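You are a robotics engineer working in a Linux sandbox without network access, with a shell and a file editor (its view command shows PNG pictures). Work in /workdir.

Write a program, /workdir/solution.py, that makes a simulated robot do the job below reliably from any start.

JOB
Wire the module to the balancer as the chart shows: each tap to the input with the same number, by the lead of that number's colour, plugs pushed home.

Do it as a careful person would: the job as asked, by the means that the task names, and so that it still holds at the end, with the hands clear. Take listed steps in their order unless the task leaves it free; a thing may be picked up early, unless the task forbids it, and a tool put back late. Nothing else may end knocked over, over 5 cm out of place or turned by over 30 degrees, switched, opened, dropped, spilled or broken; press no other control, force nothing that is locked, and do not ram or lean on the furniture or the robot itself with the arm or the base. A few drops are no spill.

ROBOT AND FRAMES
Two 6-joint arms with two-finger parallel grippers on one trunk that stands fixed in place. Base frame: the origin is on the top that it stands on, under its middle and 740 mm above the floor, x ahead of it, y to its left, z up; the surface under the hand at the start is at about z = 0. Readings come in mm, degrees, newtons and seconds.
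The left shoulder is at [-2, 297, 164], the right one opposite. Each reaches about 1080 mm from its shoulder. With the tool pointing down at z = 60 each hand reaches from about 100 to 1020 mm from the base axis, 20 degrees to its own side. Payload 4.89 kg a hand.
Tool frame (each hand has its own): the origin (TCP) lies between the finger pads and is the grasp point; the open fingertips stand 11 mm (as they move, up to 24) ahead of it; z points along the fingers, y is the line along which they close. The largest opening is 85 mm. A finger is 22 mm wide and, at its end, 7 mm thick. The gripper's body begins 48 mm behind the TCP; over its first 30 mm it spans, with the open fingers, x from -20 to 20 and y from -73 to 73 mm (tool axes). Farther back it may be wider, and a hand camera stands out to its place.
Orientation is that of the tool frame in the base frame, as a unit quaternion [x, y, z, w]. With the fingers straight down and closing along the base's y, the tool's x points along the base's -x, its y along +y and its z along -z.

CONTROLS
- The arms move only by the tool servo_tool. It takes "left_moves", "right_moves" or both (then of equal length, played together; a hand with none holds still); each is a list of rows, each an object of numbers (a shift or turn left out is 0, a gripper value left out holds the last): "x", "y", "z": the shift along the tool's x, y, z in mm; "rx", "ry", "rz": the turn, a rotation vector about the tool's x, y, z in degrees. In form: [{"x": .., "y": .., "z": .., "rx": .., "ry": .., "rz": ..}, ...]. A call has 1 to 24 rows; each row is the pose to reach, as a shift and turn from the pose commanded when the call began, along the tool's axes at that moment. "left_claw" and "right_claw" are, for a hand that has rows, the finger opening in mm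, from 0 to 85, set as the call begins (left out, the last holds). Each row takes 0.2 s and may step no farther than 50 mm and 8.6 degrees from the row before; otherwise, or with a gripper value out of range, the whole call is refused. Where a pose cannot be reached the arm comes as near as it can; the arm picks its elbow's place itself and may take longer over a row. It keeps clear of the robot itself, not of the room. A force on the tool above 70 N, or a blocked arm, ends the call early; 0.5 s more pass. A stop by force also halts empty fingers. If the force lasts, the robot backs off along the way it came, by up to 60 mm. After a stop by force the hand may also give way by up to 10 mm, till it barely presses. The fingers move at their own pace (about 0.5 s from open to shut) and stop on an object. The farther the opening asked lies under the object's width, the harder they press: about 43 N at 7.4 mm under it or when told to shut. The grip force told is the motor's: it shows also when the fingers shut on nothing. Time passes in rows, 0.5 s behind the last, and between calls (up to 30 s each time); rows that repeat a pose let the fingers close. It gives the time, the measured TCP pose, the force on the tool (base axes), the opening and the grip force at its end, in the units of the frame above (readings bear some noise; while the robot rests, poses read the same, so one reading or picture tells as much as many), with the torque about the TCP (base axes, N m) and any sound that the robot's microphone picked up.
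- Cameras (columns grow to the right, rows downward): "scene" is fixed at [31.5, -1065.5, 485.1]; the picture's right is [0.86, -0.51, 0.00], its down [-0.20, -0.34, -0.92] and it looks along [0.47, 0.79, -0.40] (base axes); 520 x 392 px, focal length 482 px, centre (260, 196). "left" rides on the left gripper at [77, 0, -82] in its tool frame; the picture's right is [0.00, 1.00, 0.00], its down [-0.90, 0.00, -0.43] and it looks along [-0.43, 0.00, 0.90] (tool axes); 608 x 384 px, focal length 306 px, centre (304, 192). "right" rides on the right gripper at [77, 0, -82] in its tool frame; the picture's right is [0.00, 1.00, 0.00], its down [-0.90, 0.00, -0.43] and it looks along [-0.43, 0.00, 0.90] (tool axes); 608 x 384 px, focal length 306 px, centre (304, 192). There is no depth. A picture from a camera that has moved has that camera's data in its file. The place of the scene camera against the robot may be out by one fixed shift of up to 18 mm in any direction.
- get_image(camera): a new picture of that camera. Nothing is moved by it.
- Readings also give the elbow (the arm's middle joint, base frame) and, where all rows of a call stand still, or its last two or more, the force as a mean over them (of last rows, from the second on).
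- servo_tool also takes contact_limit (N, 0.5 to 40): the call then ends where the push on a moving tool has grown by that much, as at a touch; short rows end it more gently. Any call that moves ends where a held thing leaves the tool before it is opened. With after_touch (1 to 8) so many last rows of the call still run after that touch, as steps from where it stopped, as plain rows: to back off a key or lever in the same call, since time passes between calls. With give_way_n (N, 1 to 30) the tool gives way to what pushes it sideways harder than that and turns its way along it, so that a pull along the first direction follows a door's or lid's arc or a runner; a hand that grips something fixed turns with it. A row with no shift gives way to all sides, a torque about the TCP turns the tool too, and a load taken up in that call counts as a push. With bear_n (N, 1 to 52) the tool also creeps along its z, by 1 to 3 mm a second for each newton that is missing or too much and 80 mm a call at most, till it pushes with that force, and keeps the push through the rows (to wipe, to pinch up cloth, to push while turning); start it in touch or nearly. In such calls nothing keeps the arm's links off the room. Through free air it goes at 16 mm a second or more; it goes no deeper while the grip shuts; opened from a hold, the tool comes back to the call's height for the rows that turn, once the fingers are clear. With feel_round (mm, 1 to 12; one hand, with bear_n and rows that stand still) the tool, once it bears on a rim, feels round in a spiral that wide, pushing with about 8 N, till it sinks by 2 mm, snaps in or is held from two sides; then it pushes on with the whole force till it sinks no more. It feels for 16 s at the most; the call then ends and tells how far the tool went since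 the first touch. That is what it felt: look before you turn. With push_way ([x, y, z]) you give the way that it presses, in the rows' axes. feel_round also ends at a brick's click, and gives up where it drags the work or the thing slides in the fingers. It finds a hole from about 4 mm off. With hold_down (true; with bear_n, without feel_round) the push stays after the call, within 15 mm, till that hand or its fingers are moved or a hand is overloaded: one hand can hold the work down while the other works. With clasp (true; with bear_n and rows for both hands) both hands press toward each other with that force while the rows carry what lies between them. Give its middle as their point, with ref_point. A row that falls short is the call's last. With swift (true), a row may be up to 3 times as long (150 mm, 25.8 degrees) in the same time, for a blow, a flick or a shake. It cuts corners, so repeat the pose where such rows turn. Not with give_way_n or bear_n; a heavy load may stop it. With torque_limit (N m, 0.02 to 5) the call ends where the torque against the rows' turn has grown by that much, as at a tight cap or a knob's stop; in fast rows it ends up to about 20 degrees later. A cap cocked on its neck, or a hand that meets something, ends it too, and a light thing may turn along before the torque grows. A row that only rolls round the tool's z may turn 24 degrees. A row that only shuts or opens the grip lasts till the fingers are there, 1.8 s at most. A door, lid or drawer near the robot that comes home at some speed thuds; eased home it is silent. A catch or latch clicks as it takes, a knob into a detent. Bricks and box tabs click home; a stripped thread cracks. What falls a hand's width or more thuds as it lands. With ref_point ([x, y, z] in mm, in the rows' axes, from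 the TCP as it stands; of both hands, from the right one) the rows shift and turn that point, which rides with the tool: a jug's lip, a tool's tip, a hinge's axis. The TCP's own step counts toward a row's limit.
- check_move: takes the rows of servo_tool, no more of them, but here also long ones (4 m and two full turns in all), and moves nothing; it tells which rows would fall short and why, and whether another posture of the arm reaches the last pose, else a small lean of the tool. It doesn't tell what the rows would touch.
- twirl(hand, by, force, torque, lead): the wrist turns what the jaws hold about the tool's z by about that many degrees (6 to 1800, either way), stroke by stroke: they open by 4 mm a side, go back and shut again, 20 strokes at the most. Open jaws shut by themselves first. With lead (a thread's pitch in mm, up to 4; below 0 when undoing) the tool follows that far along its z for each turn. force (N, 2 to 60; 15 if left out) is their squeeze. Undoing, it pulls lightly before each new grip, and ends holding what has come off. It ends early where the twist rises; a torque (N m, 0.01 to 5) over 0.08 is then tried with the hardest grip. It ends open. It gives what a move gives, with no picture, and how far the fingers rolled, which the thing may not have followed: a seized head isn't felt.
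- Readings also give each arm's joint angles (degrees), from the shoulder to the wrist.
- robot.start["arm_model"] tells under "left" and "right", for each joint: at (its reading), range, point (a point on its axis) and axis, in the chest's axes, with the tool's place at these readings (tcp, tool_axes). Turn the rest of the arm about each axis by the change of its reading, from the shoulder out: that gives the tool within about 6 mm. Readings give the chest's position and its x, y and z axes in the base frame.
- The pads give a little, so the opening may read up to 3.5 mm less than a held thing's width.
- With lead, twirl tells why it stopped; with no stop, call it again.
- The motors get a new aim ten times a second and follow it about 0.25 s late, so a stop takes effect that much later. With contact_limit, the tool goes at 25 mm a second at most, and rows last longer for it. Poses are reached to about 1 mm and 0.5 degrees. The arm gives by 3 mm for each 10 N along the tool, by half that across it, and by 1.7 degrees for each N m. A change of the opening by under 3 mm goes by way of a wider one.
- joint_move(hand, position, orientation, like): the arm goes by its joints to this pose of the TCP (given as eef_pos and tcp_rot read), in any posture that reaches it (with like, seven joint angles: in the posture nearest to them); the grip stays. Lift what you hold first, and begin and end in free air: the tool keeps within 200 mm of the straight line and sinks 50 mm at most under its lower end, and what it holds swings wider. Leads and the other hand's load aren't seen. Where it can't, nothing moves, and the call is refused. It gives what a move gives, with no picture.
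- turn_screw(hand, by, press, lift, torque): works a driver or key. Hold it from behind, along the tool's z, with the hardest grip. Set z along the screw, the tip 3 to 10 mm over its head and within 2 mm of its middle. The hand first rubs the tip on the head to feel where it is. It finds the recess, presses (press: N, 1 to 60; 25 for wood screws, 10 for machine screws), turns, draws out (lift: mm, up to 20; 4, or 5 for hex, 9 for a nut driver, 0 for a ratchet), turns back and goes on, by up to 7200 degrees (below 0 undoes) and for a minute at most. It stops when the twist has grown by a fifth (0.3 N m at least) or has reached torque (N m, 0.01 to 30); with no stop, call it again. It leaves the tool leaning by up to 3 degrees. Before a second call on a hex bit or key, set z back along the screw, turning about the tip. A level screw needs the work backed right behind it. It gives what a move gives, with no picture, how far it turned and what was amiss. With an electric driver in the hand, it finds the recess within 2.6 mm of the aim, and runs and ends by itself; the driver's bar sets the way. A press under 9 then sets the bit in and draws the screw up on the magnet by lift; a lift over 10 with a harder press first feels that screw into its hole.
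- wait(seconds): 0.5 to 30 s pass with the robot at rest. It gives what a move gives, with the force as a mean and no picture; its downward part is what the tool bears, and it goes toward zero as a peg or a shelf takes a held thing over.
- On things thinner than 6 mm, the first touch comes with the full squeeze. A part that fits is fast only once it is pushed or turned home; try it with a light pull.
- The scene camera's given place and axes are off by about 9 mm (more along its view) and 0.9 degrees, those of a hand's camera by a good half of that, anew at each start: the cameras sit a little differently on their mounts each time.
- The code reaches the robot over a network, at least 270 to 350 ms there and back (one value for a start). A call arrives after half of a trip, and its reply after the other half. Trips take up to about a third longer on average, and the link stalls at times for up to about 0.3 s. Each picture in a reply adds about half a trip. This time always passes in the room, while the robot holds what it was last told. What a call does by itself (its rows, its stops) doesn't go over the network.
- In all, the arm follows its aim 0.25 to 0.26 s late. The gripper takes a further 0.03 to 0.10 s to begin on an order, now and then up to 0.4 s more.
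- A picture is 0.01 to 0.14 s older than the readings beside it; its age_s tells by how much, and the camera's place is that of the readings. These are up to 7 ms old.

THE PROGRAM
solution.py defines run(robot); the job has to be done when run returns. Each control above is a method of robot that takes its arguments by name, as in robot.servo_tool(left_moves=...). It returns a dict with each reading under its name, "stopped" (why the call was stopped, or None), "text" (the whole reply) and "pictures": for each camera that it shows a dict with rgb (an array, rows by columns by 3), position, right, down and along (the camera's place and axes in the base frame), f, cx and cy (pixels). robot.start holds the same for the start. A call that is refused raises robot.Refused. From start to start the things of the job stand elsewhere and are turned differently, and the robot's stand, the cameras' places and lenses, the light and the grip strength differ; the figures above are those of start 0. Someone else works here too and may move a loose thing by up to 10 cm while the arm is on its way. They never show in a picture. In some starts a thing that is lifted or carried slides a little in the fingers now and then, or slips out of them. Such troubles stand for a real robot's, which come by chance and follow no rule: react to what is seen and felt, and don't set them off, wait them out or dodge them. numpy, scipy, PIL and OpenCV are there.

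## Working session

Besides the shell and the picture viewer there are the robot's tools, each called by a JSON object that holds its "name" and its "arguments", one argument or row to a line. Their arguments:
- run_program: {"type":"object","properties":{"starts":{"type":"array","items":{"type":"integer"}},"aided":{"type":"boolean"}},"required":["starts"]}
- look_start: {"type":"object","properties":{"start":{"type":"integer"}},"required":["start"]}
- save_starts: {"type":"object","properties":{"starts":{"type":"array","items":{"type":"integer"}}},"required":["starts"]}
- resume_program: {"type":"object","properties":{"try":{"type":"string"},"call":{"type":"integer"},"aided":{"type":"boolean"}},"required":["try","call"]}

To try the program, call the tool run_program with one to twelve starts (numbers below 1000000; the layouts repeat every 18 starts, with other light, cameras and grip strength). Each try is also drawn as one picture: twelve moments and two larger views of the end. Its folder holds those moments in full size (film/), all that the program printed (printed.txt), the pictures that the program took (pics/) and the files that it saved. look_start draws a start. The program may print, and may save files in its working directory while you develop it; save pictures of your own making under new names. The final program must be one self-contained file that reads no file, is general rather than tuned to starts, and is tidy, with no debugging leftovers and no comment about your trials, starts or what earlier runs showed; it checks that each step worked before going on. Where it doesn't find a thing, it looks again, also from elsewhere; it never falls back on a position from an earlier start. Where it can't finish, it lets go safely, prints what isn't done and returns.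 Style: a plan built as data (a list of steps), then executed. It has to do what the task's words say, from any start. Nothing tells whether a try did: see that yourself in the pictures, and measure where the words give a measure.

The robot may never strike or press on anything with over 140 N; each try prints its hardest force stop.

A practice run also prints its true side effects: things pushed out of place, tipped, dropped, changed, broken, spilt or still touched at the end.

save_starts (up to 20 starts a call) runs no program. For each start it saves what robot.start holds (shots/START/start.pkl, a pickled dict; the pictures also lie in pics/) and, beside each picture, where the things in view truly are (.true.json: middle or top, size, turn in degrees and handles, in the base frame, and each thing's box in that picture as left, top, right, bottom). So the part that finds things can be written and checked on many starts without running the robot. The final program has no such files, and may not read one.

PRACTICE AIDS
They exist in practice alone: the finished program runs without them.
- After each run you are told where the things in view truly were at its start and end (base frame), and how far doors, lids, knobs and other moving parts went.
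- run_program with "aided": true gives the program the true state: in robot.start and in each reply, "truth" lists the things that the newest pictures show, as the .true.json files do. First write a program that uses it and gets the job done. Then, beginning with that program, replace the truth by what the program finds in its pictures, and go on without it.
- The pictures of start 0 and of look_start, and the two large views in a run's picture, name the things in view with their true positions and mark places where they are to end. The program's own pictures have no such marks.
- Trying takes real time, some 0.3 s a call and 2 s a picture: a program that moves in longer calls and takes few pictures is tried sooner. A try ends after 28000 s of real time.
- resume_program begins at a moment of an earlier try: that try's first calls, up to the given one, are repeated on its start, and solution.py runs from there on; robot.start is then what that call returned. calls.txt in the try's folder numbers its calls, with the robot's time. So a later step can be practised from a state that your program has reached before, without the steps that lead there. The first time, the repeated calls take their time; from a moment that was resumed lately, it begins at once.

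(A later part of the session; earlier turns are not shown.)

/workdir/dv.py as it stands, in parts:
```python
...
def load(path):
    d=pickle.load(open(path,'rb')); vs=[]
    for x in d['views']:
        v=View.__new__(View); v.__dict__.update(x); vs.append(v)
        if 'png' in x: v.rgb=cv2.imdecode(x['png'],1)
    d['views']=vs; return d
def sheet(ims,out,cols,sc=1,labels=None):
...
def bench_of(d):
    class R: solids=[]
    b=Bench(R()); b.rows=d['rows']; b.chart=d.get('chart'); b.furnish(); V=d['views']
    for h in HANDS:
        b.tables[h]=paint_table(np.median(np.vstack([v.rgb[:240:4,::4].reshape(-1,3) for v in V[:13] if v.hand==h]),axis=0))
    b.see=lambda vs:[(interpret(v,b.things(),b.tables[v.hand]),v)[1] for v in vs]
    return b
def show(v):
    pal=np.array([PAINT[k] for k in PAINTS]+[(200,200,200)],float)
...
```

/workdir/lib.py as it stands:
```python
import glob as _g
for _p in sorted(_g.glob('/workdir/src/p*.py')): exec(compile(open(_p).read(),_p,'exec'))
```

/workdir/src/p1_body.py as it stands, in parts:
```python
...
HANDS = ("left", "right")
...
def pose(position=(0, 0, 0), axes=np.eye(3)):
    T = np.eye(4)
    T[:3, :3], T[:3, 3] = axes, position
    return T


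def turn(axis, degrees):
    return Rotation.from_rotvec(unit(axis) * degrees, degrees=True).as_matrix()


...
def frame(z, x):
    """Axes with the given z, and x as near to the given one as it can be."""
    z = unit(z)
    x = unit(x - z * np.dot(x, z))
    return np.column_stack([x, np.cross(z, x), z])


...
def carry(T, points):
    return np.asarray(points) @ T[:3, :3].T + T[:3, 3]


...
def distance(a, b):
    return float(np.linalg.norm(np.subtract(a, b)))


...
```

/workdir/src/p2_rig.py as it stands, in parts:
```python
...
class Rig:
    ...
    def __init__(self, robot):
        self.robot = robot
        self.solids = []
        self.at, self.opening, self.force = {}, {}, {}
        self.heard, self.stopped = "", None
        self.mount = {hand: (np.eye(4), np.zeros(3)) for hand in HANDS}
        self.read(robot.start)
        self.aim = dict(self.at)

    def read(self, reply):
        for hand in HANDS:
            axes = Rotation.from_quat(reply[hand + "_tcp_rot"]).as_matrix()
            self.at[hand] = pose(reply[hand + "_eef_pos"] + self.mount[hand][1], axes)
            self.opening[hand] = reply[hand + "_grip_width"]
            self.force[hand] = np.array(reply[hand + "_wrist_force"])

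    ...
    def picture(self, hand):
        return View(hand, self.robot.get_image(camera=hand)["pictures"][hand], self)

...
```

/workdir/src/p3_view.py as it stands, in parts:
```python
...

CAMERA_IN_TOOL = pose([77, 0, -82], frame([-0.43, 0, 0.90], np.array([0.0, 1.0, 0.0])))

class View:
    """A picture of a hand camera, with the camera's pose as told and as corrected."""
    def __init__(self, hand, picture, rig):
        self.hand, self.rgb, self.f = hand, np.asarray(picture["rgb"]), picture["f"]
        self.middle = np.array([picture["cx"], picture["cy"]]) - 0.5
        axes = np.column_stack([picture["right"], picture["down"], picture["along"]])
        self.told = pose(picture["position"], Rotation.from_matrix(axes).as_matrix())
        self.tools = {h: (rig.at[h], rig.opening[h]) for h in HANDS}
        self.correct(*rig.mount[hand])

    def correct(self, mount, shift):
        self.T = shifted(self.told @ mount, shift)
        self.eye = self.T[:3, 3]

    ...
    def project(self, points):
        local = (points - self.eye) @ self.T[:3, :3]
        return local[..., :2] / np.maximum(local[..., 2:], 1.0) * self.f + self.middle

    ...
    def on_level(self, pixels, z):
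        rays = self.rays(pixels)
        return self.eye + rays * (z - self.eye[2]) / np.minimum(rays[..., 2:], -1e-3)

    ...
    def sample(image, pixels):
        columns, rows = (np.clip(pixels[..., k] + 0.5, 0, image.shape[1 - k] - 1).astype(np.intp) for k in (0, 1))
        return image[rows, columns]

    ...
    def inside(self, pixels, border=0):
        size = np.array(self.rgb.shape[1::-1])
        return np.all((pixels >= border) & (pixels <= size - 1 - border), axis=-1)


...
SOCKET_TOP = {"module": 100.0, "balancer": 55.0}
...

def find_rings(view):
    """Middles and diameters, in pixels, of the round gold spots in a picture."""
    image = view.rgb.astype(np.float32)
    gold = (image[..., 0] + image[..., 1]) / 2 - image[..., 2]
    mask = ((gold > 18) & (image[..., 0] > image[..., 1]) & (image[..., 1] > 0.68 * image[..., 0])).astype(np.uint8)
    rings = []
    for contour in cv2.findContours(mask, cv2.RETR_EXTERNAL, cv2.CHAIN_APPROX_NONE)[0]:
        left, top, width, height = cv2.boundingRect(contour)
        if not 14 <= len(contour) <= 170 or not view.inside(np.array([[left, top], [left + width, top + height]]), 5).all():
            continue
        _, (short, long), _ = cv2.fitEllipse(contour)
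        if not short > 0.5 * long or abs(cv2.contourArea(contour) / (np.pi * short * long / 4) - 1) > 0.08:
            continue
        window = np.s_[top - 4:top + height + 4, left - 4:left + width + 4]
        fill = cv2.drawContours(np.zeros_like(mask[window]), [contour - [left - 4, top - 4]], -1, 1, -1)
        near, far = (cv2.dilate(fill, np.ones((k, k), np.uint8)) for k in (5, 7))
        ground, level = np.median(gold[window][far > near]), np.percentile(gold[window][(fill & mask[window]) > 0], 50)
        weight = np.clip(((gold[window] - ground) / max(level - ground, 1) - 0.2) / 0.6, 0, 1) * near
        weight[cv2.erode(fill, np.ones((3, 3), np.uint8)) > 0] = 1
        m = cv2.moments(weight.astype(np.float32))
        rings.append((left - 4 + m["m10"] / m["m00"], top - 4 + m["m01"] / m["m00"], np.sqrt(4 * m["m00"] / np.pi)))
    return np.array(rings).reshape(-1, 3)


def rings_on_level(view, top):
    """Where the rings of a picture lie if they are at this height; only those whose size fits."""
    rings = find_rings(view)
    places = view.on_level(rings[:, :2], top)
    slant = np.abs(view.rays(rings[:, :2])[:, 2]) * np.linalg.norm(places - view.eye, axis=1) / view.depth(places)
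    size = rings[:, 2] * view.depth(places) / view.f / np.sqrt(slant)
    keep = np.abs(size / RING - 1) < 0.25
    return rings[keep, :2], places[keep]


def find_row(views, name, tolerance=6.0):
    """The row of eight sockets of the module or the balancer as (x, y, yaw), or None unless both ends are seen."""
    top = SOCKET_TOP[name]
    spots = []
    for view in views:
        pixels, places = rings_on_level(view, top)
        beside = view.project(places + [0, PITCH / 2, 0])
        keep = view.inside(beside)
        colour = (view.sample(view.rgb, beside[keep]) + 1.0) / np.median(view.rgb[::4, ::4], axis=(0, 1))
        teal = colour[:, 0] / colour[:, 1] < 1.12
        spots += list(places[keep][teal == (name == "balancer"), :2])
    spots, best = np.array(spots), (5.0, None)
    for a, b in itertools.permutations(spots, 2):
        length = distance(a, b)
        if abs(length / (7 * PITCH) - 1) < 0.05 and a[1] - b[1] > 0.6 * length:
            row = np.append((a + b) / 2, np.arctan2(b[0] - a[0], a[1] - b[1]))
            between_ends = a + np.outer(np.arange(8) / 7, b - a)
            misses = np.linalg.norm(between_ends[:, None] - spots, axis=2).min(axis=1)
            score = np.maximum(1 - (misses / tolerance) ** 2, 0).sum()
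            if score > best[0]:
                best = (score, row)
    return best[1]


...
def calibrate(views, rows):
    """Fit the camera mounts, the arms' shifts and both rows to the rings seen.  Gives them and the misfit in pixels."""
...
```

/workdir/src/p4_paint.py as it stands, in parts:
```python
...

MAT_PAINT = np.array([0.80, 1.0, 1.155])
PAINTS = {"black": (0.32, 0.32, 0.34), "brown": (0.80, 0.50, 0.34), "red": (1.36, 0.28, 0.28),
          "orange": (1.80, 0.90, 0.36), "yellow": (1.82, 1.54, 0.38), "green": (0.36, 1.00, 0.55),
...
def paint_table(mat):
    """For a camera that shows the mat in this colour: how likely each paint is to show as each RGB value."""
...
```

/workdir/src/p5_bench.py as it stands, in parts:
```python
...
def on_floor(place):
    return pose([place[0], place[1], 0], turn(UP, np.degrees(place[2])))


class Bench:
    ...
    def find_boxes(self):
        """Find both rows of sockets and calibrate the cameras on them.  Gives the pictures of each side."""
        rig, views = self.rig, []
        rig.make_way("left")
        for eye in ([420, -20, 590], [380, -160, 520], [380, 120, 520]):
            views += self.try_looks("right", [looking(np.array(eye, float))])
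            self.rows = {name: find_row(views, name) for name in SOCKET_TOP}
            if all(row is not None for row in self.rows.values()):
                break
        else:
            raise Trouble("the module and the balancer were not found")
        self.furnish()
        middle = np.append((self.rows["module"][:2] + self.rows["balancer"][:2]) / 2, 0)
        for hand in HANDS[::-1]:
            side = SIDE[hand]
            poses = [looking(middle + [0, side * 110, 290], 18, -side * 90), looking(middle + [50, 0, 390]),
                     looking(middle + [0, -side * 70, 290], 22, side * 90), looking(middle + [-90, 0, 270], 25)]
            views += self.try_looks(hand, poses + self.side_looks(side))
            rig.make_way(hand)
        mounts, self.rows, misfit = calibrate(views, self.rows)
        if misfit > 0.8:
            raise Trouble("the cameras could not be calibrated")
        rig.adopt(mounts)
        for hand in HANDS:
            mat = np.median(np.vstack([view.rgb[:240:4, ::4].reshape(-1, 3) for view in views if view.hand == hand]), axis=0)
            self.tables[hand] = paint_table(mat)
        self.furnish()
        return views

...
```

{"name": "run_program", "arguments": {
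  "starts": [0,3,4,5,7,12,14,15,16,17]
}}

```text
start 0: the program ran to its end; ended at 212 s after 148 calls; force stops 0; side effects: none; picture: runs/010_start0/film.png
truly, at the start (base frame, mm): black lead middle [334.0, 79.0, 18.0]; black plug middle [503.0, 103.0, 31.0], turned 148.0 degrees; brown lead middle [420.0, 208.0, 4.0]; brown plug middle [539.0, 188.0, 9.0], turned -52.0 degrees; brown plug middle [284.0, 283.0, 7.0], turned -123.0 degrees; red lead middle [399.0, 62.0, 18.0]; red plug middle [532.0, 24.0, 14.0], turned 133.0 degrees; red plug middle [260.0, 17.0, 31.0], turned 90.0 degrees; orange lead middle [432.0, 62.0, 18.0]; orange plug middle [531.0, 49.0, 8.0], turned -34.0 degrees; orange plug middle [260.0, 59.0, 31.0], turned 90.0 degrees; yellow lead middle [348.0, -516.0, 15.0]; yellow plug middle [480.0, -459.0, 31.0], turned 90.0 degrees; yellow plug middle [204.0, -484.0, 8.0], turned -16.0 degrees; green lead middle [520.0, -397.0, 21.0]; green plug middle [650.0, -441.0, 7.0], turned -64.0 degrees
truly, at the end (base frame, mm): black lead middle [334.0, 79.0, 18.0]; black plug middle [214.0, 115.0, 7.0], turned -129.0 degrees; brown lead middle [420.0, 208.0, 4.0]; brown plug middle [284.0, 283.0, 7.0], turned -123.0 degrees; red lead middle [399.0, 62.0, 18.0]; red plug middle [260.0, 17.0, 31.0], turned 90.0 degrees; orange lead middle [432.0, 62.0, 18.0]; orange plug middle [531.0, 49.0, 8.0], turned -34.0 degrees; orange plug middle [260.0, 59.0, 31.0], turned 90.0 degrees; yellow lead middle [354.0, -487.0, 14.0]; yellow plug middle [481.0, -459.0, 31.0], turned 35.0 degrees; yellow plug middle [202.0, -485.0, 7.0], turned -9.0 degrees; green lead middle [520.0, -397.0, 21.0]; green plug middle [650.0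, -441.0, 7.0], turned -64.0 degrees; green plug middle [401.0, -360.0, 7.0], turned -138.0 degrees; blue lead middle [452.0, -612.0, 5.0]

start 3: the program ran to its end; ended at 211 s after 146 calls; force stops 0; side effects: none; picture: runs/010_start3/film.png
truly, at the start (base frame, mm): black lead middle [446.0, 332.0, 22.0]; black plug middle [564.0, 306.0, 7.0], turned -160.0 degrees; black plug middle [260.0, 301.0, 31.0], turned 90.0 degrees; brown lead middle [403.0, 402.0, 8.0]; brown plug middle [485.0, 419.0, 8.0], turned 7.0 degrees; red lead middle [424.0, 182.0, 4.0]; red plug middle [487.0, 171.0, 10.0], turned -26.0 degrees; red plug middle [343.0, 79.0, 7.0], turned 68.0 degrees; orange lead middle [401.0, 321.0, 15.0]; orange plug middle [545.0, 285.0, 7.0], turned -176.0 degrees; orange plug middle [260.0, 259.0, 31.0], turned 89.0 degrees; yellow lead middle [406.0, -256.0, 21.0]; yellow plug middle [531.0, -272.0, 7.0], turned -167.0 degrees; yellow plug middle [223.0, -257.0, 14.0], turned -60.0 degrees; green lead middle [377.0, -213.0, 21.0]; green plug middle [541.0, -188.0, 8.0], turned -133.0 degrees
truly, at the end (base frame, mm): black lead middle [446.0, 332.0, 22.0]; black plug middle [564.0, 306.0, 7.0], turned -160.0 degrees; black plug middle [260.0, 301.0, 31.0], turned 90.0 degrees; brown lead middle [403.0, 402.0, 8.0]; brown plug middle [485.0, 419.0, 8.0], turned 7.0 degrees; brown plug middle [260.0, 343.0, 31.0], turned 90.0 degrees; red lead middle [424.0, 182.0, 4.0]; orange lead middle [401.0, 321.0, 15.0]; orange plug middle [545.0, 285.0, 7.0], turned -176.0 degrees; orange plug middle [260.0, 259.0, 31.0], turned 89.0 degrees; yellow lead middle [406.0, -256.0, 21.0]; yellow plug middle [531.0, -272.0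, 7.0], turned -167.0 degrees; yellow plug middle [223.0, -257.0, 14.0], turned -60.0 degrees; green lead middle [377.0, -213.0, 21.0]; green plug middle [541.0, -188.0, 8.0], turned -133.0 degrees; green plug middle [248.0, -154.0, 8.0], turned -3.0 degrees

start 4: the program ran to its end; ended at 214 s after 147 calls; force stops 0; side effects: none; picture: runs/010_start4/film.png
truly, at the start (base frame, mm): black lead middle [414.0, 538.0, 16.0]; black plug middle [574.0, 490.0, 7.0], turned 168.0 degrees; black plug middle [260.0, 501.0, 31.0], turned 90.0 degrees; brown lead middle [428.0, 659.0, 3.0]; brown plug middle [280.0, 611.0, 7.0], turned 36.0 degrees; red lead middle [272.0, 398.0, 16.0]; red plug middle [391.0, 423.0, 7.0], turned -114.0 degrees; red plug middle [172.0, 283.0, 7.0], turned 37.0 degrees; orange lead middle [395.0, 516.0, 14.0]; orange plug middle [539.0, 469.0, 8.0], turned 171.0 degrees; orange plug middle [260.0, 459.0, 31.0], turned 90.0 degrees; yellow lead middle [294.0, -65.0, 27.0]; yellow plug middle [480.0, -59.0, 31.0], turned 90.0 degrees; yellow plug middle [187.0, -48.0, 7.0], turned -34.0 degrees; green lead middle [233.0, 30.0, 17.0]; green plug middle [327.0, 31.0, 7.0], turned -47.0 degrees
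truly, at the end (base frame, mm): black lead middle [414.0, 538.0, 16.0]; black plug middle [260.0, 501.0, 31.0], turned 90.0 degrees; brown lead middle [428.0, 659.0, 3.0]; red lead middle [272.0, 398.0, 16.0]; red plug middle [391.0, 423.0, 7.0], turned -114.0 degrees; red plug middle [172.0, 283.0, 7.0], turned 37.0 degrees; orange lead middle [395.0, 516.0, 14.0]; orange plug middle [260.0, 459.0, 31.0], turned 90.0 degrees; yellow lead middle [294.0, -65.0, 27.0]; yellow plug middle [480.0, -59.0, 31.0], turned 87.0 degrees; green lead middle [233.0, 30.0, 17.0]; green plug middle [327.0, 31.0, 7.0], turned -47.0 degrees; green plug middle [196.0, 90.0, 7.0], turned 180.0 degrees; blue lead middle [400.0, -202.0, 7.0]; blue plug middle [535.0, -150.0, 10.0], turned -139.0 degrees; blue plug middle [232.0, -202.0, 7.0], turned -140.0 degrees

start 5: the program ran to its end; ended at 225 s after 155 calls; force stops 0; side effects: none; picture: runs/010_start5/film.png
truly, at the start (base frame, mm): black lead middle [320.0, 410.0, 12.0]; black plug middle [430.0, 351.0, 31.0], turned 90.0 degrees; black plug middle [210.0, 351.0, 31.0], turned 90.0 degrees; brown lead middle [383.0, 424.0, 10.0]; brown plug middle [490.0, 370.0, 7.0], turned -149.0 degrees; brown plug middle [210.0, 393.0, 31.0], turned 90.0 degrees; red lead middle [367.0, 302.0, 18.0]; red plug middle [359.0, 233.0, 8.0], turned -35.0 degrees; red plug middle [263.0, 280.0, 7.0], turned 25.0 degrees; orange lead middle [370.0, 322.0, 18.0]; orange plug middle [504.0, 297.0, 7.0], turned -111.0 degrees; orange plug middle [210.0, 309.0, 31.0], turned 90.0 degrees; yellow lead middle [271.0, -248.0, 21.0]; yellow plug middle [430.0, -209.0, 31.0], turned 90.0 degrees; yellow plug middle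 [131.0, -208.0, 7.0], turned -20.0 degrees; green lead middle [272.0, -205.0, 20.0]
truly, at the end (base frame, mm): black lead middle [320.0, 410.0, 12.0]; black plug middle [430.0, 351.0, 31.0], turned 90.0 degrees; black plug middle [210.0, 351.0, 31.0], turned 90.0 degrees; brown lead middle [383.0, 424.0, 10.0]; brown plug middle [490.0, 370.0, 7.0], turned -149.0 degrees; brown plug middle [210.0, 393.0, 31.0], turned 90.0 degrees; red lead middle [374.0, 281.0, 18.0]; red plug middle [361.0, 216.0, 7.0], turned -57.0 degrees; red plug middle [263.0, 280.0, 7.0], turned 22.0 degrees; orange lead middle [370.0, 322.0, 18.0]; orange plug middle [504.0, 297.0, 7.0], turned -111.0 degrees; orange plug middle [210.0, 309.0, 31.0], turned 90.0 degrees; yellow lead middle [271.0, -248.0, 21.0]; yellow plug middle [430.0, -209.0, 31.0], turned 90.0 degrees; yellow plug middle [131.0, -208.0, 7.0], turned -20.0 degrees; green lead middle [272.0, -205.0, 20.0]
brown 1 [211. 394.  31.] the left hand cannot get a look

start 7: the program crashed; ended at 9 s after 7 calls; force stops 0; side effects: none; picture: runs/010_start7/film.png
truly, at the start (base frame, mm): black lead middle [290.0, 293.0, 19.0]; black plug middle [480.0, 301.0, 31.0], turned 90.0 degrees; black plug middle [164.0, 311.0, 8.0], turned -143.0 degrees; brown lead middle [357.0, 419.0, 8.0]; brown plug middle [480.0, 343.0, 31.0], turned 90.0 degrees; brown plug middle [207.0, 390.0, 7.0], turned 38.0 degrees; red lead middle [257.0, 110.0, 3.0]; red plug middle [386.0, 71.0, 8.0], turned -168.0 degrees; orange lead middle [278.0, 232.0, 11.0]; orange plug middle [381.0, 202.0, 7.0], turned -113.0 degrees; orange plug middle [171.0, 224.0, 8.0], turned -56.0 degrees; yellow lead middle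 [370.0, -318.0, 12.0]; yellow plug middle [480.0, -259.0, 31.0], turned 90.0 degrees; yellow plug middle [260.0, -259.0, 31.0], turned 90.0 degrees; green lead middle [388.0, -151.0, 9.0]; green plug middle [515.0, -166.0, 7.0], turned -115.0 degrees
truly, at the end (base frame, mm): black lead middle [290.0, 293.0, 19.0]; black plug middle [480.0, 301.0, 31.0], turned 90.0 degrees; black plug middle [164.0, 311.0, 8.0], turned -143.0 degrees; brown lead middle [357.0, 419.0, 8.0]; brown plug middle [480.0, 343.0, 31.0], turned 90.0 degrees; brown plug middle [207.0, 390.0, 7.0], turned 38.0 degrees; red lead middle [257.0, 110.0, 3.0]; red plug middle [386.0, 71.0, 8.0], turned -168.0 degrees; red plug middle [110.0, 102.0, 7.0], turned 62.0 degrees; orange lead middle [278.0, 232.0, 11.0]; orange plug middle [381.0, 202.0, 7.0], turned -113.0 degrees; orange plug middle [171.0, 224.0, 8.0], turned -56.0 degrees; yellow lead middle [370.0, -318.0, 12.0]; yellow plug middle [480.0, -259.0, 31.0], turned 90.0 degrees; yellow plug middle [260.0, -259.0, 31.0], turned 90.0 degrees; green lead middle [388.0, -151.0, 9.0]
Traceback (most recent call last):
  File "solution.py", line 817, in run
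    views=b.find_boxes(); out+=[pack(v,'cal') for v in views]
  File "solution.py", line 745, in find_boxes
    raise Trouble("the module and the balancer were not found")
<run_path>.Trouble: the module and the balancer were not found

start 12: the program ran to its end; ended at 216 s after 150 calls; force stops 0; side effects: none; picture: runs/010_start12/film.png
truly, at the start (base frame, mm): black lead middle [298.0, 507.0, 17.0]; black plug middle [480.0, 501.0, 31.0], turned 90.0 degrees; brown lead middle [354.0, 637.0, 5.0]; brown plug middle [526.0, 622.0, 7.0], turned 152.0 degrees; brown plug middle [211.0, 621.0, 7.0], turned -74.0 degrees; red lead middle [301.0, 458.0, 12.0]; red plug middle [371.0, 375.0, 7.0], turned 145.0 degrees; orange lead middle [311.0, 468.0, 21.0]; orange plug middle [480.0, 459.0, 31.0], turned 90.0 degrees; orange plug middle [214.0, 466.0, 9.0], turned -91.0 degrees; yellow lead middle [314.0, -86.0, 22.0]; yellow plug middle [480.0, -59.0, 31.0], turned 90.0 degrees; yellow plug middle [184.0, -62.0, 7.0], turned 83.0 degrees; green lead middle [333.0, 35.0, 23.0]; green plug middle [451.0, 8.0, 16.0], turned -36.0 degrees; green plug middle [192.0, 76.0, 7.0], turned 91.0 degrees
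truly, at the end (base frame, mm): black lead middle [298.0, 507.0, 17.0]; black plug middle [480.0, 501.0, 31.0], turned 90.0 degrees; brown lead middle [354.0, 637.0, 5.0]; brown plug middle [526.0, 622.0, 7.0], turned 152.0 degrees; red lead middle [301.0, 458.0, 12.0]; red plug middle [371.0, 375.0, 7.0], turned 145.0 degrees; orange lead middle [311.0, 468.0, 21.0]; orange plug middle [480.0, 459.0, 31.0], turned 90.0 degrees; yellow lead middle [314.0, -86.0, 22.0]; yellow plug middle [480.0, -59.0, 31.0], turned 90.0 degrees; green lead middle [333.0, 35.0, 23.0]; green plug middle [451.0, 8.0, 16.0], turned -36.0 degrees; blue lead middle [323.0, -235.0, 3.0]; blue plug middle [444.0, -217.0, 7.0], turned -53.0 degrees; white lead middle [316.0, -115.0, 20.0]; white plug middle [480.0, -101.0, 31.0], turned 90.0 degrees

start 14: the program ran to its end; ended at 205 s after 142 calls; force stops 0; side effects: none; picture: runs/010_start14/film.png
truly, at the start (base frame, mm): black lead middle [340.0, 343.0, 14.0]; black plug middle [480.0, 301.0, 31.0], turned 90.0 degrees; black plug middle [207.0, 273.0, 8.0], turned 13.0 degrees; brown lead middle [408.0, 364.0, 4.0]; brown plug middle [579.0, 358.0, 7.0], turned -139.0 degrees; red lead middle [263.0, 165.0, 12.0]; red plug middle [369.0, 107.0, 7.0], turned -132.0 degrees; red plug middle [122.0, 165.0, 7.0], turned -15.0 degrees; orange lead middle [335.0, 231.0, 24.0]; orange plug middle [504.0, 249.0, 31.0], turned -169.0 degrees; orange plug middle [163.0, 246.0, 7.0], turned 120.0 degrees; yellow lead middle [338.0, -294.0, 16.0]; yellow plug middle [480.0, -259.0, 31.0], turned 90.0 degrees; yellow plug middle [220.0, -262.0, 7.0], turned 48.0 degrees; green lead middle [454.0, -239.0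, 30.0]; green plug middle [521.0, -191.0, 7.0], turned 146.0 degrees
truly, at the end (base frame, mm): black lead middle [340.0, 343.0, 14.0]; black plug middle [207.0, 273.0, 8.0], turned 13.0 degrees; brown lead middle [408.0, 364.0, 4.0]; brown plug middle [261.0, 395.0, 7.0], turned -140.0 degrees; red lead middle [263.0, 165.0, 12.0]; red plug middle [369.0, 107.0, 7.0], turned -132.0 degrees; red plug middle [122.0, 165.0, 7.0], turned -15.0 degrees; orange lead middle [335.0, 231.0, 24.0]; orange plug middle [163.0, 246.0, 7.0], turned 120.0 degrees; yellow lead middle [339.0, -297.0, 16.0]; yellow plug middle [481.0, -259.0, 31.0], turned 103.0 degrees; yellow plug middle [220.0, -262.0, 7.0], turned 48.0 degrees; green lead middle [458.0, -251.0, 31.0]; green plug middle [518.0, -194.0, 7.0], turned 60.0 degrees; green plug middle [379.0, -216.0, 7.0], turned -34.0 degrees; blue lead middle [408.0, -395.0, 10.0]
black 1 [540. -76.   7.] the left hand cannot get a look

start 15: the program crashed; ended at 9 s after 7 calls; force stops 0; side effects: none; picture: runs/010_start15/film.png
truly, at the start (base frame, mm): black lead middle [224.0, 165.0, 13.0]; black plug middle [396.0, 229.0, 7.0], turned -170.0 degrees; black plug middle [125.0, 109.0, 9.0], turned -113.0 degrees; brown lead middle [327.0, 370.0, 15.0]; brown plug middle [496.0, 406.0, 7.0], turned -52.0 degrees; brown plug middle [213.0, 352.0, 8.0], turned -11.0 degrees; red lead middle [369.0, 238.0, 15.0]; red plug middle [493.0, 180.0, 19.0], turned 39.0 degrees; red plug middle [223.0, 220.0, 16.0], turned -88.0 degrees; orange lead middle [359.0, 261.0, 23.0]; orange plug middle [507.0, 248.0, 30.0], turned -76.0 degrees; orange plug middle [196.0, 244.0, 7.0], turned 76.0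 degrees; yellow lead middle [294.0, -254.0, 22.0]; yellow plug middle [480.0, -259.0, 31.0], turned 90.0 degrees; yellow plug middle [169.0, -256.0, 7.0], turned -41.0 degrees; green lead middle [310.0, -224.0, 15.0]
truly, at the end (base frame, mm): black lead middle [224.0, 165.0, 13.0]; black plug middle [396.0, 229.0, 7.0], turned -170.0 degrees; black plug middle [125.0, 109.0, 9.0], turned -113.0 degrees; brown lead middle [327.0, 370.0, 15.0]; brown plug middle [496.0, 406.0, 7.0], turned -52.0 degrees; brown plug middle [213.0, 352.0, 8.0], turned -11.0 degrees; red lead middle [369.0, 238.0, 15.0]; red plug middle [493.0, 180.0, 19.0], turned 39.0 degrees; red plug middle [223.0, 220.0, 16.0], turned -88.0 degrees; orange lead middle [359.0, 261.0, 23.0]; orange plug middle [507.0, 248.0, 30.0], turned -76.0 degrees; orange plug middle [196.0, 244.0, 7.0], turned 76.0 degrees; yellow lead middle [294.0, -254.0, 22.0]; yellow plug middle [480.0, -259.0, 31.0], turned 90.0 degrees; yellow plug middle [169.0, -256.0, 7.0], turned -41.0 degrees; green lead middle [310.0, -224.0, 15.0]
Traceback (most recent call last):
  File "solution.py", line 817, in run
    views=b.find_boxes(); out+=[pack(v,'cal') for v in views]
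  File "solution.py", line 745, in find_boxes
    raise Trouble("the module and the balancer were not found")
<run_path>.Trouble: the module and the balancer were not found

start 16: the program ran to its end; ended at 220 s after 143 calls; force stops 0; side effects: none; picture: runs/010_start16/film.png
truly, at the start (base frame, mm): black lead middle [405.0, 245.0, 16.0]; black plug middle [556.0, 194.0, 8.0], turned 166.0 degrees; black plug middle [260.0, 201.0, 31.0], turned 90.0 degrees; brown lead middle [370.0, 324.0, 9.0]; brown plug middle [490.0, 279.0, 7.0], turned 100.0 degrees; brown plug middle [260.0, 243.0, 31.0], turned 90.0 degrees; red lead middle [437.0, 90.0, 12.0]; red plug middle [559.0, 98.0, 7.0], turned -148.0 degrees; orange lead middle [317.0, 65.0, 4.0]; orange plug middle [495.0, 58.0, 7.0], turned -148.0 degrees; orange plug middle [193.0, 103.0, 9.0], turned -141.0 degrees; yellow lead middle [452.0, -362.0, 27.0]; yellow plug middle [575.0, -347.0, 7.0], turned 171.0 degrees; yellow plug middle [260.0, -359.0, 31.0], turned 90.0 degrees; green lead middle [448.0, -267.0, 12.0]; green plug middle [554.0, -222.0, 7.0], turned -94.0 degrees
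truly, at the end (base frame, mm): black lead middle [405.0, 245.0, 16.0]; black plug middle [557.0, 194.0, 8.0], turned 166.0 degrees; black plug middle [260.0, 201.0, 31.0], turned 89.0 degrees; brown lead middle [370.0, 324.0, 9.0]; brown plug middle [260.0, 243.0, 31.0], turned 90.0 degrees; red lead middle [437.0, 90.0, 12.0]; red plug middle [559.0, 98.0, 7.0], turned -148.0 degrees; red plug middle [276.0, 84.0, 9.0], turned -92.0 degrees; orange lead middle [317.0, 65.0, 4.0]; orange plug middle [193.0, 103.0, 9.0], turned -141.0 degrees; yellow lead middle [453.0, -362.0, 27.0]; yellow plug middle [575.0, -347.0, 7.0], turned 165.0 degrees; yellow plug middle [260.0, -359.0, 31.0], turned 92.0 degrees; green lead middle [448.0, -267.0, 12.0]; green plug middle [554.0, -222.0, 7.0], turned -94.0 degrees; green plug middle [330.0, -256.0, 7.0], turned 57.0 degrees
green 1 [ 560. -221.    7.] the right hand cannot get a look

start 17: the program ran to its end; ended at 201 s after 136 calls; force stops 0; side effects: none; picture: runs/010_start17/film.png
truly, at the start (base frame, mm): black lead middle [356.0, 278.0, 15.0]; black plug middle [496.0, 241.0, 8.0], turned -139.0 degrees; black plug middle [210.0, 251.0, 31.0], turned 90.0 degrees; brown lead middle [366.0, 370.0, 16.0]; brown plug middle [460.0, 376.0, 7.0], turned -25.0 degrees; brown plug middle [204.0, 341.0, 7.0], turned -82.0 degrees; red lead middle [441.0, 205.0, 14.0]; red plug middle [576.0, 232.0, 7.0], turned 82.0 degrees; red plug middle [359.0, 147.0, 8.0], turned -63.0 degrees; orange lead middle [400.0, 190.0, 21.0]; orange plug middle [517.0, 206.0, 8.0], turned -15.0 degrees; orange plug middle [210.0, 209.0, 31.0], turned 90.0 degrees; yellow lead middle [376.0, -309.0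, 17.0]; yellow plug middle [523.0, -259.0, 7.0], turned 151.0 degrees; yellow plug middle [210.0, -309.0, 31.0], turned 90.0 degrees; green lead middle [411.0, -191.0, 15.0]
truly, at the end (base frame, mm): black lead middle [356.0, 278.0, 15.0]; black plug middle [496.0, 241.0, 8.0], turned -139.0 degrees; black plug middle [210.0, 251.0, 31.0], turned 90.0 degrees; brown lead middle [366.0, 370.0, 16.0]; brown plug middle [460.0, 376.0, 7.0], turned -25.0 degrees; brown plug middle [204.0, 341.0, 7.0], turned -82.0 degrees; red lead middle [441.0, 205.0, 14.0]; red plug middle [576.0, 232.0, 7.0], turned 82.0 degrees; red plug middle [359.0, 147.0, 8.0], turned -63.0 degrees; orange lead middle [400.0, 190.0, 21.0]; orange plug middle [517.0, 206.0, 8.0], turned -15.0 degrees; orange plug middle [210.0, 209.0, 31.0], turned 90.0 degrees; yellow lead middle [376.0, -309.0, 17.0]; yellow plug middle [523.0, -259.0, 7.0], turned 151.0 degrees; yellow plug middle [210.0, -309.0, 31.0], turned 90.0 degrees; green lead middle [411.0, -191.0, 15.0]
green 1 [ 511. -186.    7.] the right hand cannot get a look
```

```bash
cd /workdir
python3 -c "
from dv import *
ims=[]
for s in (7,15):
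  f=sorted(glob.glob(f'runs/010_start{s}/pics/00[1-9]_right.png'))[0]; j=json.load(open(f[:-3]+'json')); j['rgb']=cv2.imread(f)[...,::-1].copy()
  class R: at={h:np.eye(4) for h in HANDS}; opening={h:0 for h in HANDS}; mount={h:(np.eye(4),np.zeros(3)) for h in HANDS}
  v=View('right',j,R); r=find_rings(v); print(len(r),len(rings_on_level(v,55)[0]))
  im=cv2.resize(v.rgb[60:250,150:450],None,fx=2,fy=2,interpolation=cv2.INTER_CUBIC)
  for x,y,dd in r: cv2.circle(im,(int((x-150+.5)*2),int((y-60+.5)*2)),int(dd+3),(255,0,255),1)
  ims.append(im)
for s in (0,17):
  d=load(f'runs/010_start{s}/data.pkl'); ims+=[v.rgb for v in d['views'] if v.tag=='chart']
sheet([ims[0],ims[2],ims[3],ims[1],ims[4],ims[5]],'v/a.png',3)
"
```

```text
9 1
2 1
```

View /workdir/v/a.png

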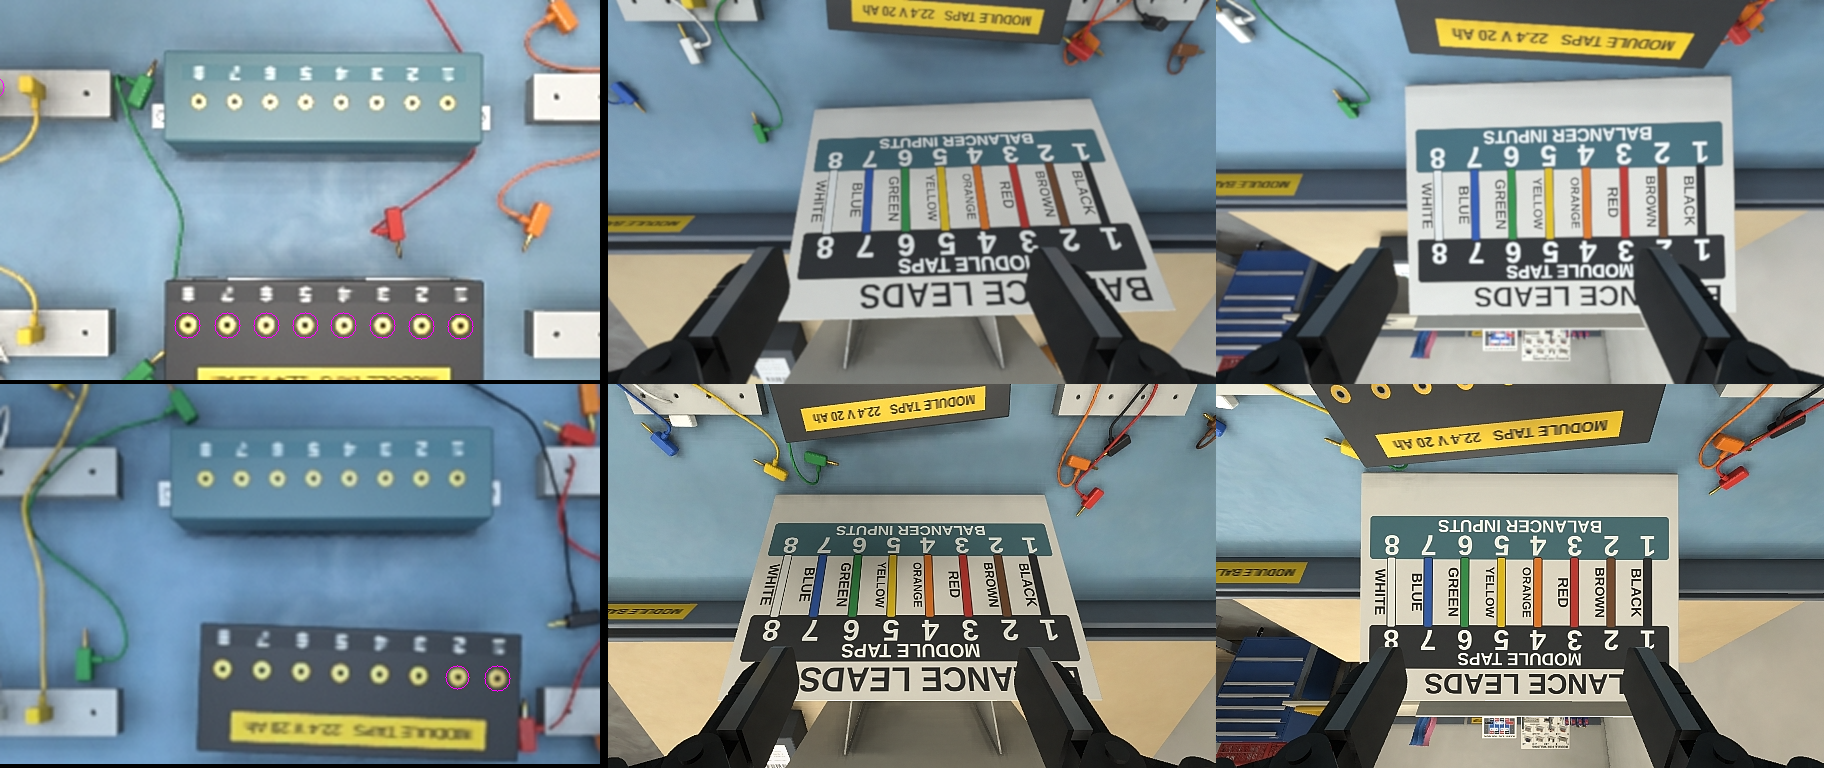

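```bash
cd /workdir && python3 - <<'E'
p=open('src/p3_view.py').read()
a=p.index('def find_rings'); b=p.index('def rings_on_level')
p=p[:a]+'''def find_rings(view):
    """Middles and diameters, in pixels, of the gold rings in a picture."""
    image = (view.rgb * (MAT_PAINT / view.mat)).astype(np.float32)
    gold = cv2.GaussianBlur(image[..., 0] - 0.7 * image[..., 2], (0, 0), 0.6)
    mask = (cv2.morphologyEx(gold, cv2.MORPH_TOPHAT, np.ones((55, 55), np.uint8)) > 0.3).astype(np.uint8)
    rings = []
    for contour in cv2.findContours(mask, cv2.RETR_EXTERNAL, cv2.CHAIN_APPROX_NONE)[0]:
        left, top, width, height = cv2.boundingRect(contour)
        if not 14 <= len(contour) <= 190 or not view.inside(np.array([[left, top], [left + width, top + height]]), 5).all():
            continue
        _, (short, long), _ = cv2.fitEllipse(contour)
        if not short > 0.5 * long or abs(cv2.contourArea(contour) / (np.pi * short * long / 4) - 1) > 0.08:
            continue
        window = np.s_[top - 4:top + height + 4, left - 4:left + width + 4]
        fill = cv2.drawContours(np.zeros_like(mask[window]), [contour - [left - 4, top - 4]], -1, 1, -1)
        near, far = (cv2.dilate(fill, np.ones((k, k), np.uint8)) for k in (5, 7))
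        ground, level = np.median(gold[window][far > near]), np.median(gold[window][(fill & mask[window]) > 0])
        weight = np.clip(((gold[window] - ground) / max(level - ground, 0.1) - 0.2) / 0.6, 0, 1) * near
        weight[cv2.erode(fill, np.ones((3, 3), np.uint8)) > 0] = 1
        m = cv2.moments(weight.astype(np.float32))
        middle = np.array([m["m10"], m["m01"]]) / m["m00"]
        red = image[window][..., 0]
        if view.sample(red, middle) < 0.9 * np.percentile(red[fill > 0], 75):
            rings.append((*(middle + [left - 4, top - 4]), np.sqrt(4 * m["m00"] / np.pi)))
    return np.array(rings).reshape(-1, 3)


'''+p[b:]
p=p.replace('''        colour = (view.sample(view.rgb, beside[keep]) + 1.0) / np.median(view.rgb[::4, ::4], axis=(0, 1))
''','''        colour = (view.sample(view.rgb, beside[keep]) + 1.0) / view.mat
''').replace('''        self.correct(*rig.mount[hand])
''','''        self.mat = rig.mat.get(hand, np.median(self.rgb[:240:4, ::4], axis=(0, 1)))
        self.correct(*rig.mount[hand])
''').replace('''CAMERA_IN_TOOL =''','''MAT_PAINT = np.array([0.80, 1.0, 1.155])
CAMERA_IN_TOOL =''',1)
open('src/p3_view.py','w').write(p)
p=open('src/p4_paint.py').read().replace("MAT_PAINT = np.array([0.80, 1.0, 1.155])\n","")
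open('src/p4_paint.py','w').write(p)
p=open('src/p2_rig.py').read().replace("        self.solids = []\n","        self.solids, self.mat = [], {}\n")
open('src/p2_rig.py','w').write(p)
p=open('src/p5_bench.py').read().replace('''            mat = np.median(np.vstack([view.rgb[:240:4, ::4].reshape(-1, 3) for view in views if view.hand == hand]), axis=0)
            self.tables[hand] = paint_table(mat)
''','''            rig.mat[hand] = np.median([view.mat for view in views if view.hand == hand], axis=0)
            self.tables[hand] = paint_table(rig.mat[hand])
''')
open('src/p5_bench.py','w').write(p)
p=open('dv.py').read().replace("    d['views']=vs; return d","""    for h in HANDS:
        m=[np.median(v.rgb[:240:4,::4],axis=(0,1)) for v in vs[:13] if v.hand==h]
        for v in vs:
            if v.hand==h and not hasattr(v,'mat'): v.mat=np.median(m,axis=0)
    d['views']=vs; return d""")
p+='''
def from_png(f,hand):
    j=json.load(open(f[:-3]+'json')); j['rgb']=cv2.imread(f)[...,::-1].copy()
    class R: at={h:np.eye(4) for h in HANDS}; opening={h:0 for h in HANDS}; mount={h:(np.eye(4),np.zeros(3)) for h in HANDS}; mat={}
    return View(hand,j,R)
'''
open('dv.py','w').write(p)
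E
python3 -c "
from dv import *
for f in sorted(glob.glob('runs/0[01][09]_start*/pics/00[2-4]_right.png')):
  v=from_png(f,'right'); print(f[5:16],len(find_rings(v)),[int(find_row([v],n) is not None) for n in SOCKET_TOP],end='; ')
print()
for s in range(12):
  d=load(f'runs/009_start{s}/data.pkl'); m,r,e=calibrate(d['views'],d['rows']); print(round(e,2),sum(len(find_rings(v)) for v in d['views']),r['balancer'][:2].round(1),round(r['balancer'][2]*57.3,2),end='; ')
ims=[]
for s in (0,17,12):
  d=load(f'runs/010_start{s}/data.pkl'); V=[v for v in d['views'] if v.tag=='chart']; xb,yc=d['rows']['balancer'][:2]
  def corners(v):
    im=v.rgb/v.mat*MAT_PAINT; m=((im[...,0]/im[...,2]>.9)&(im[...,0]/im[...,2]<1.15)&(im.sum(2)>2.8)).astype(np.uint8)
    m=cv2.morphologyEx(m,cv2.MORPH_OPEN,np.ones((7,7),np.uint8))
    px=np.argwhere(m)[:,::-1].astype(float); P=v.on_level(px,0); k=(P[:,0]>xb+262)&(abs(P[:,1]-yc)<340); P=P[k]; px=px[k]
    i=[np.argmin(P[:,0]+q*P[:,1]) for q in(-.35,.35)]; return P[i],px[i]
  (A,a),(B,b)=corners(V[0]),corners(V[1]); print('\n',A.round(),B.round(),distance(*A))
  e=A[0]-A[1]; C=on_floor([*A.mean(0)[:2],np.arctan2(-e[0],e[1])])
  for v in V:
    Bd=C@pose(axes=turn([0,1,0],30)@frame([-1,0,0],np.array([0.,-1,0])))
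    X,Y=np.meshgrid(np.arange(-230,230.),np.arange(330,-20,-1.)); p=v.project(carry(Bd,np.dstack([X,Y,0*X]))).astype(np.float32)
    im=cv2.remap(v.rgb,p[...,0],p[...,1],1); im[30::50,::3]=(255,0,0); im[::3,30::50]=(255,0,0); ims.append(im)
sheet(ims[0::2]+ims[1::2],'v/a.png',3)
"
```

```text
009_start0/ 16 [1, 1]; 009_start1/ 16 [1, 1]; 009_start10 16 [1, 1]; 009_start11 16 [1, 1]; 009_start2/ 16 [1, 1]; 009_start3/ 17 [1, 1]; 009_start4/ 16 [1, 1]; 009_start5/ 11 [0, 1]; 009_start6/ 16 [0, 1]; 009_start7/ 16 [1, 1]; 009_start8/ 16 [1, 1]; 009_start9/ 16 [1, 1]; 010_start0/ 16 [1, 1]; 010_start12 16 [1, 1]; 010_start14 16 [1, 1]; 010_start15 17 [1, 1]; 010_start16 16 [1, 1]; 010_start17 16 [1, 1]; 010_start3/ 16 [1, 1]; 010_start4/ 16 [1, 1]; 010_start5/ 13 [0, 1]; 010_start7/ 16 [1, 1]; 
0.2 145 [ 275.8 -198.8] 0.01; 0.13 146 [224.7 -49.1] -0.01; 0.12 153 [ 275.7 -199.6] -0.01; 0.16 149 [274.7  -0.2] -0.02; 0.13 149 [275.6 199.7] 0.02; 0.17 129 [224.9  50. ] 0.03; 0.11 150 [274.3 200.5] -0.02; 0.13 148 [274.   -0.2] 0.02; 0.16 149 [274.3  -0.8] 0.0; 0.16 145 [ 274.8 -100.8] -0.0; 0.15 149 [275.7 -50. ] -0.03; 0.14 151 [275.3   0.2] 0.05; 
 [[ 611.   77.    0.]
 [ 538. -515.    0.]] [[ 612.   75.    0.]
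 [ 538. -520.    0.]] 597.0542096549439

 [[ 566.  160.    0.]
 [ 566. -262.    0.]] [[ 569.  163.    0.]
 [ 568. -263.    0.]] 422.76862605141264

 [[560. 471.   0.]
 [620.  53.   0.]] [[562. 472.   0.]
 [623.  52.   0.]] 422.43782109122725<string>:12: RuntimeWarning: divide by zero encountered in divide
<string>:12: RuntimeWarning: invalid value encountered in divide
```

View /workdir/v/a.png

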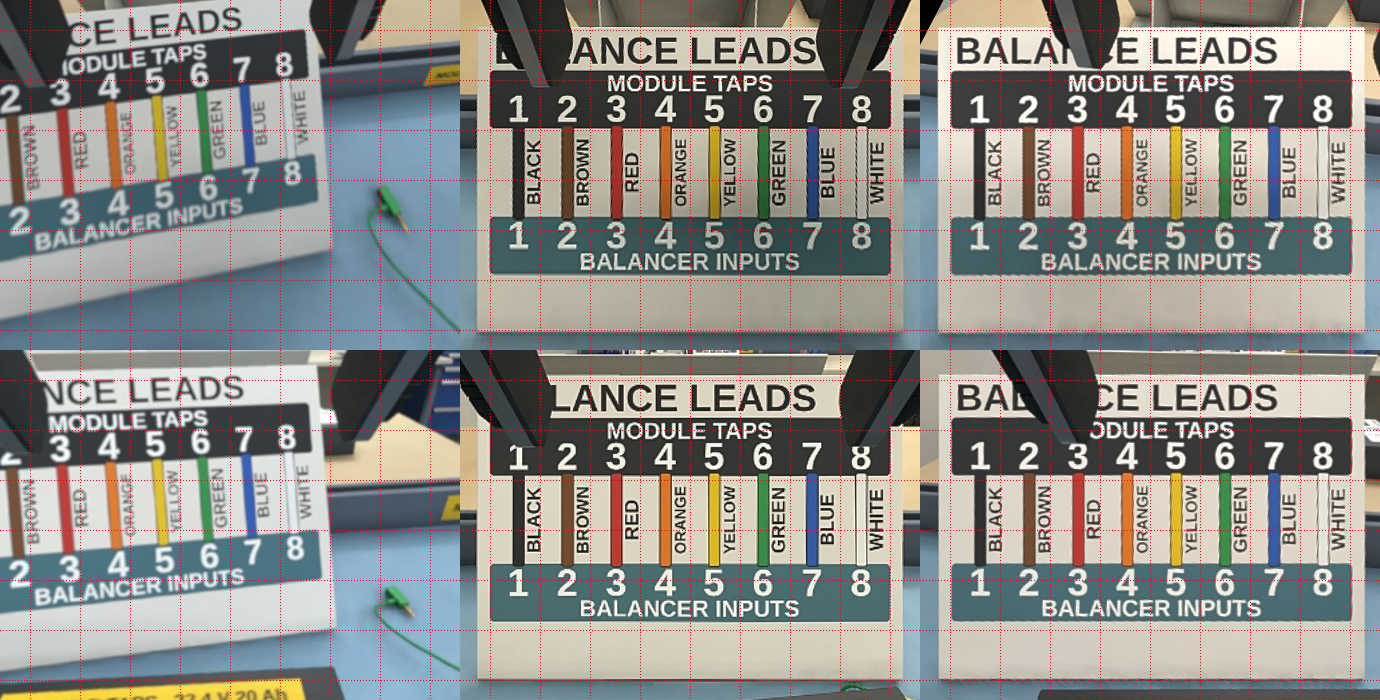

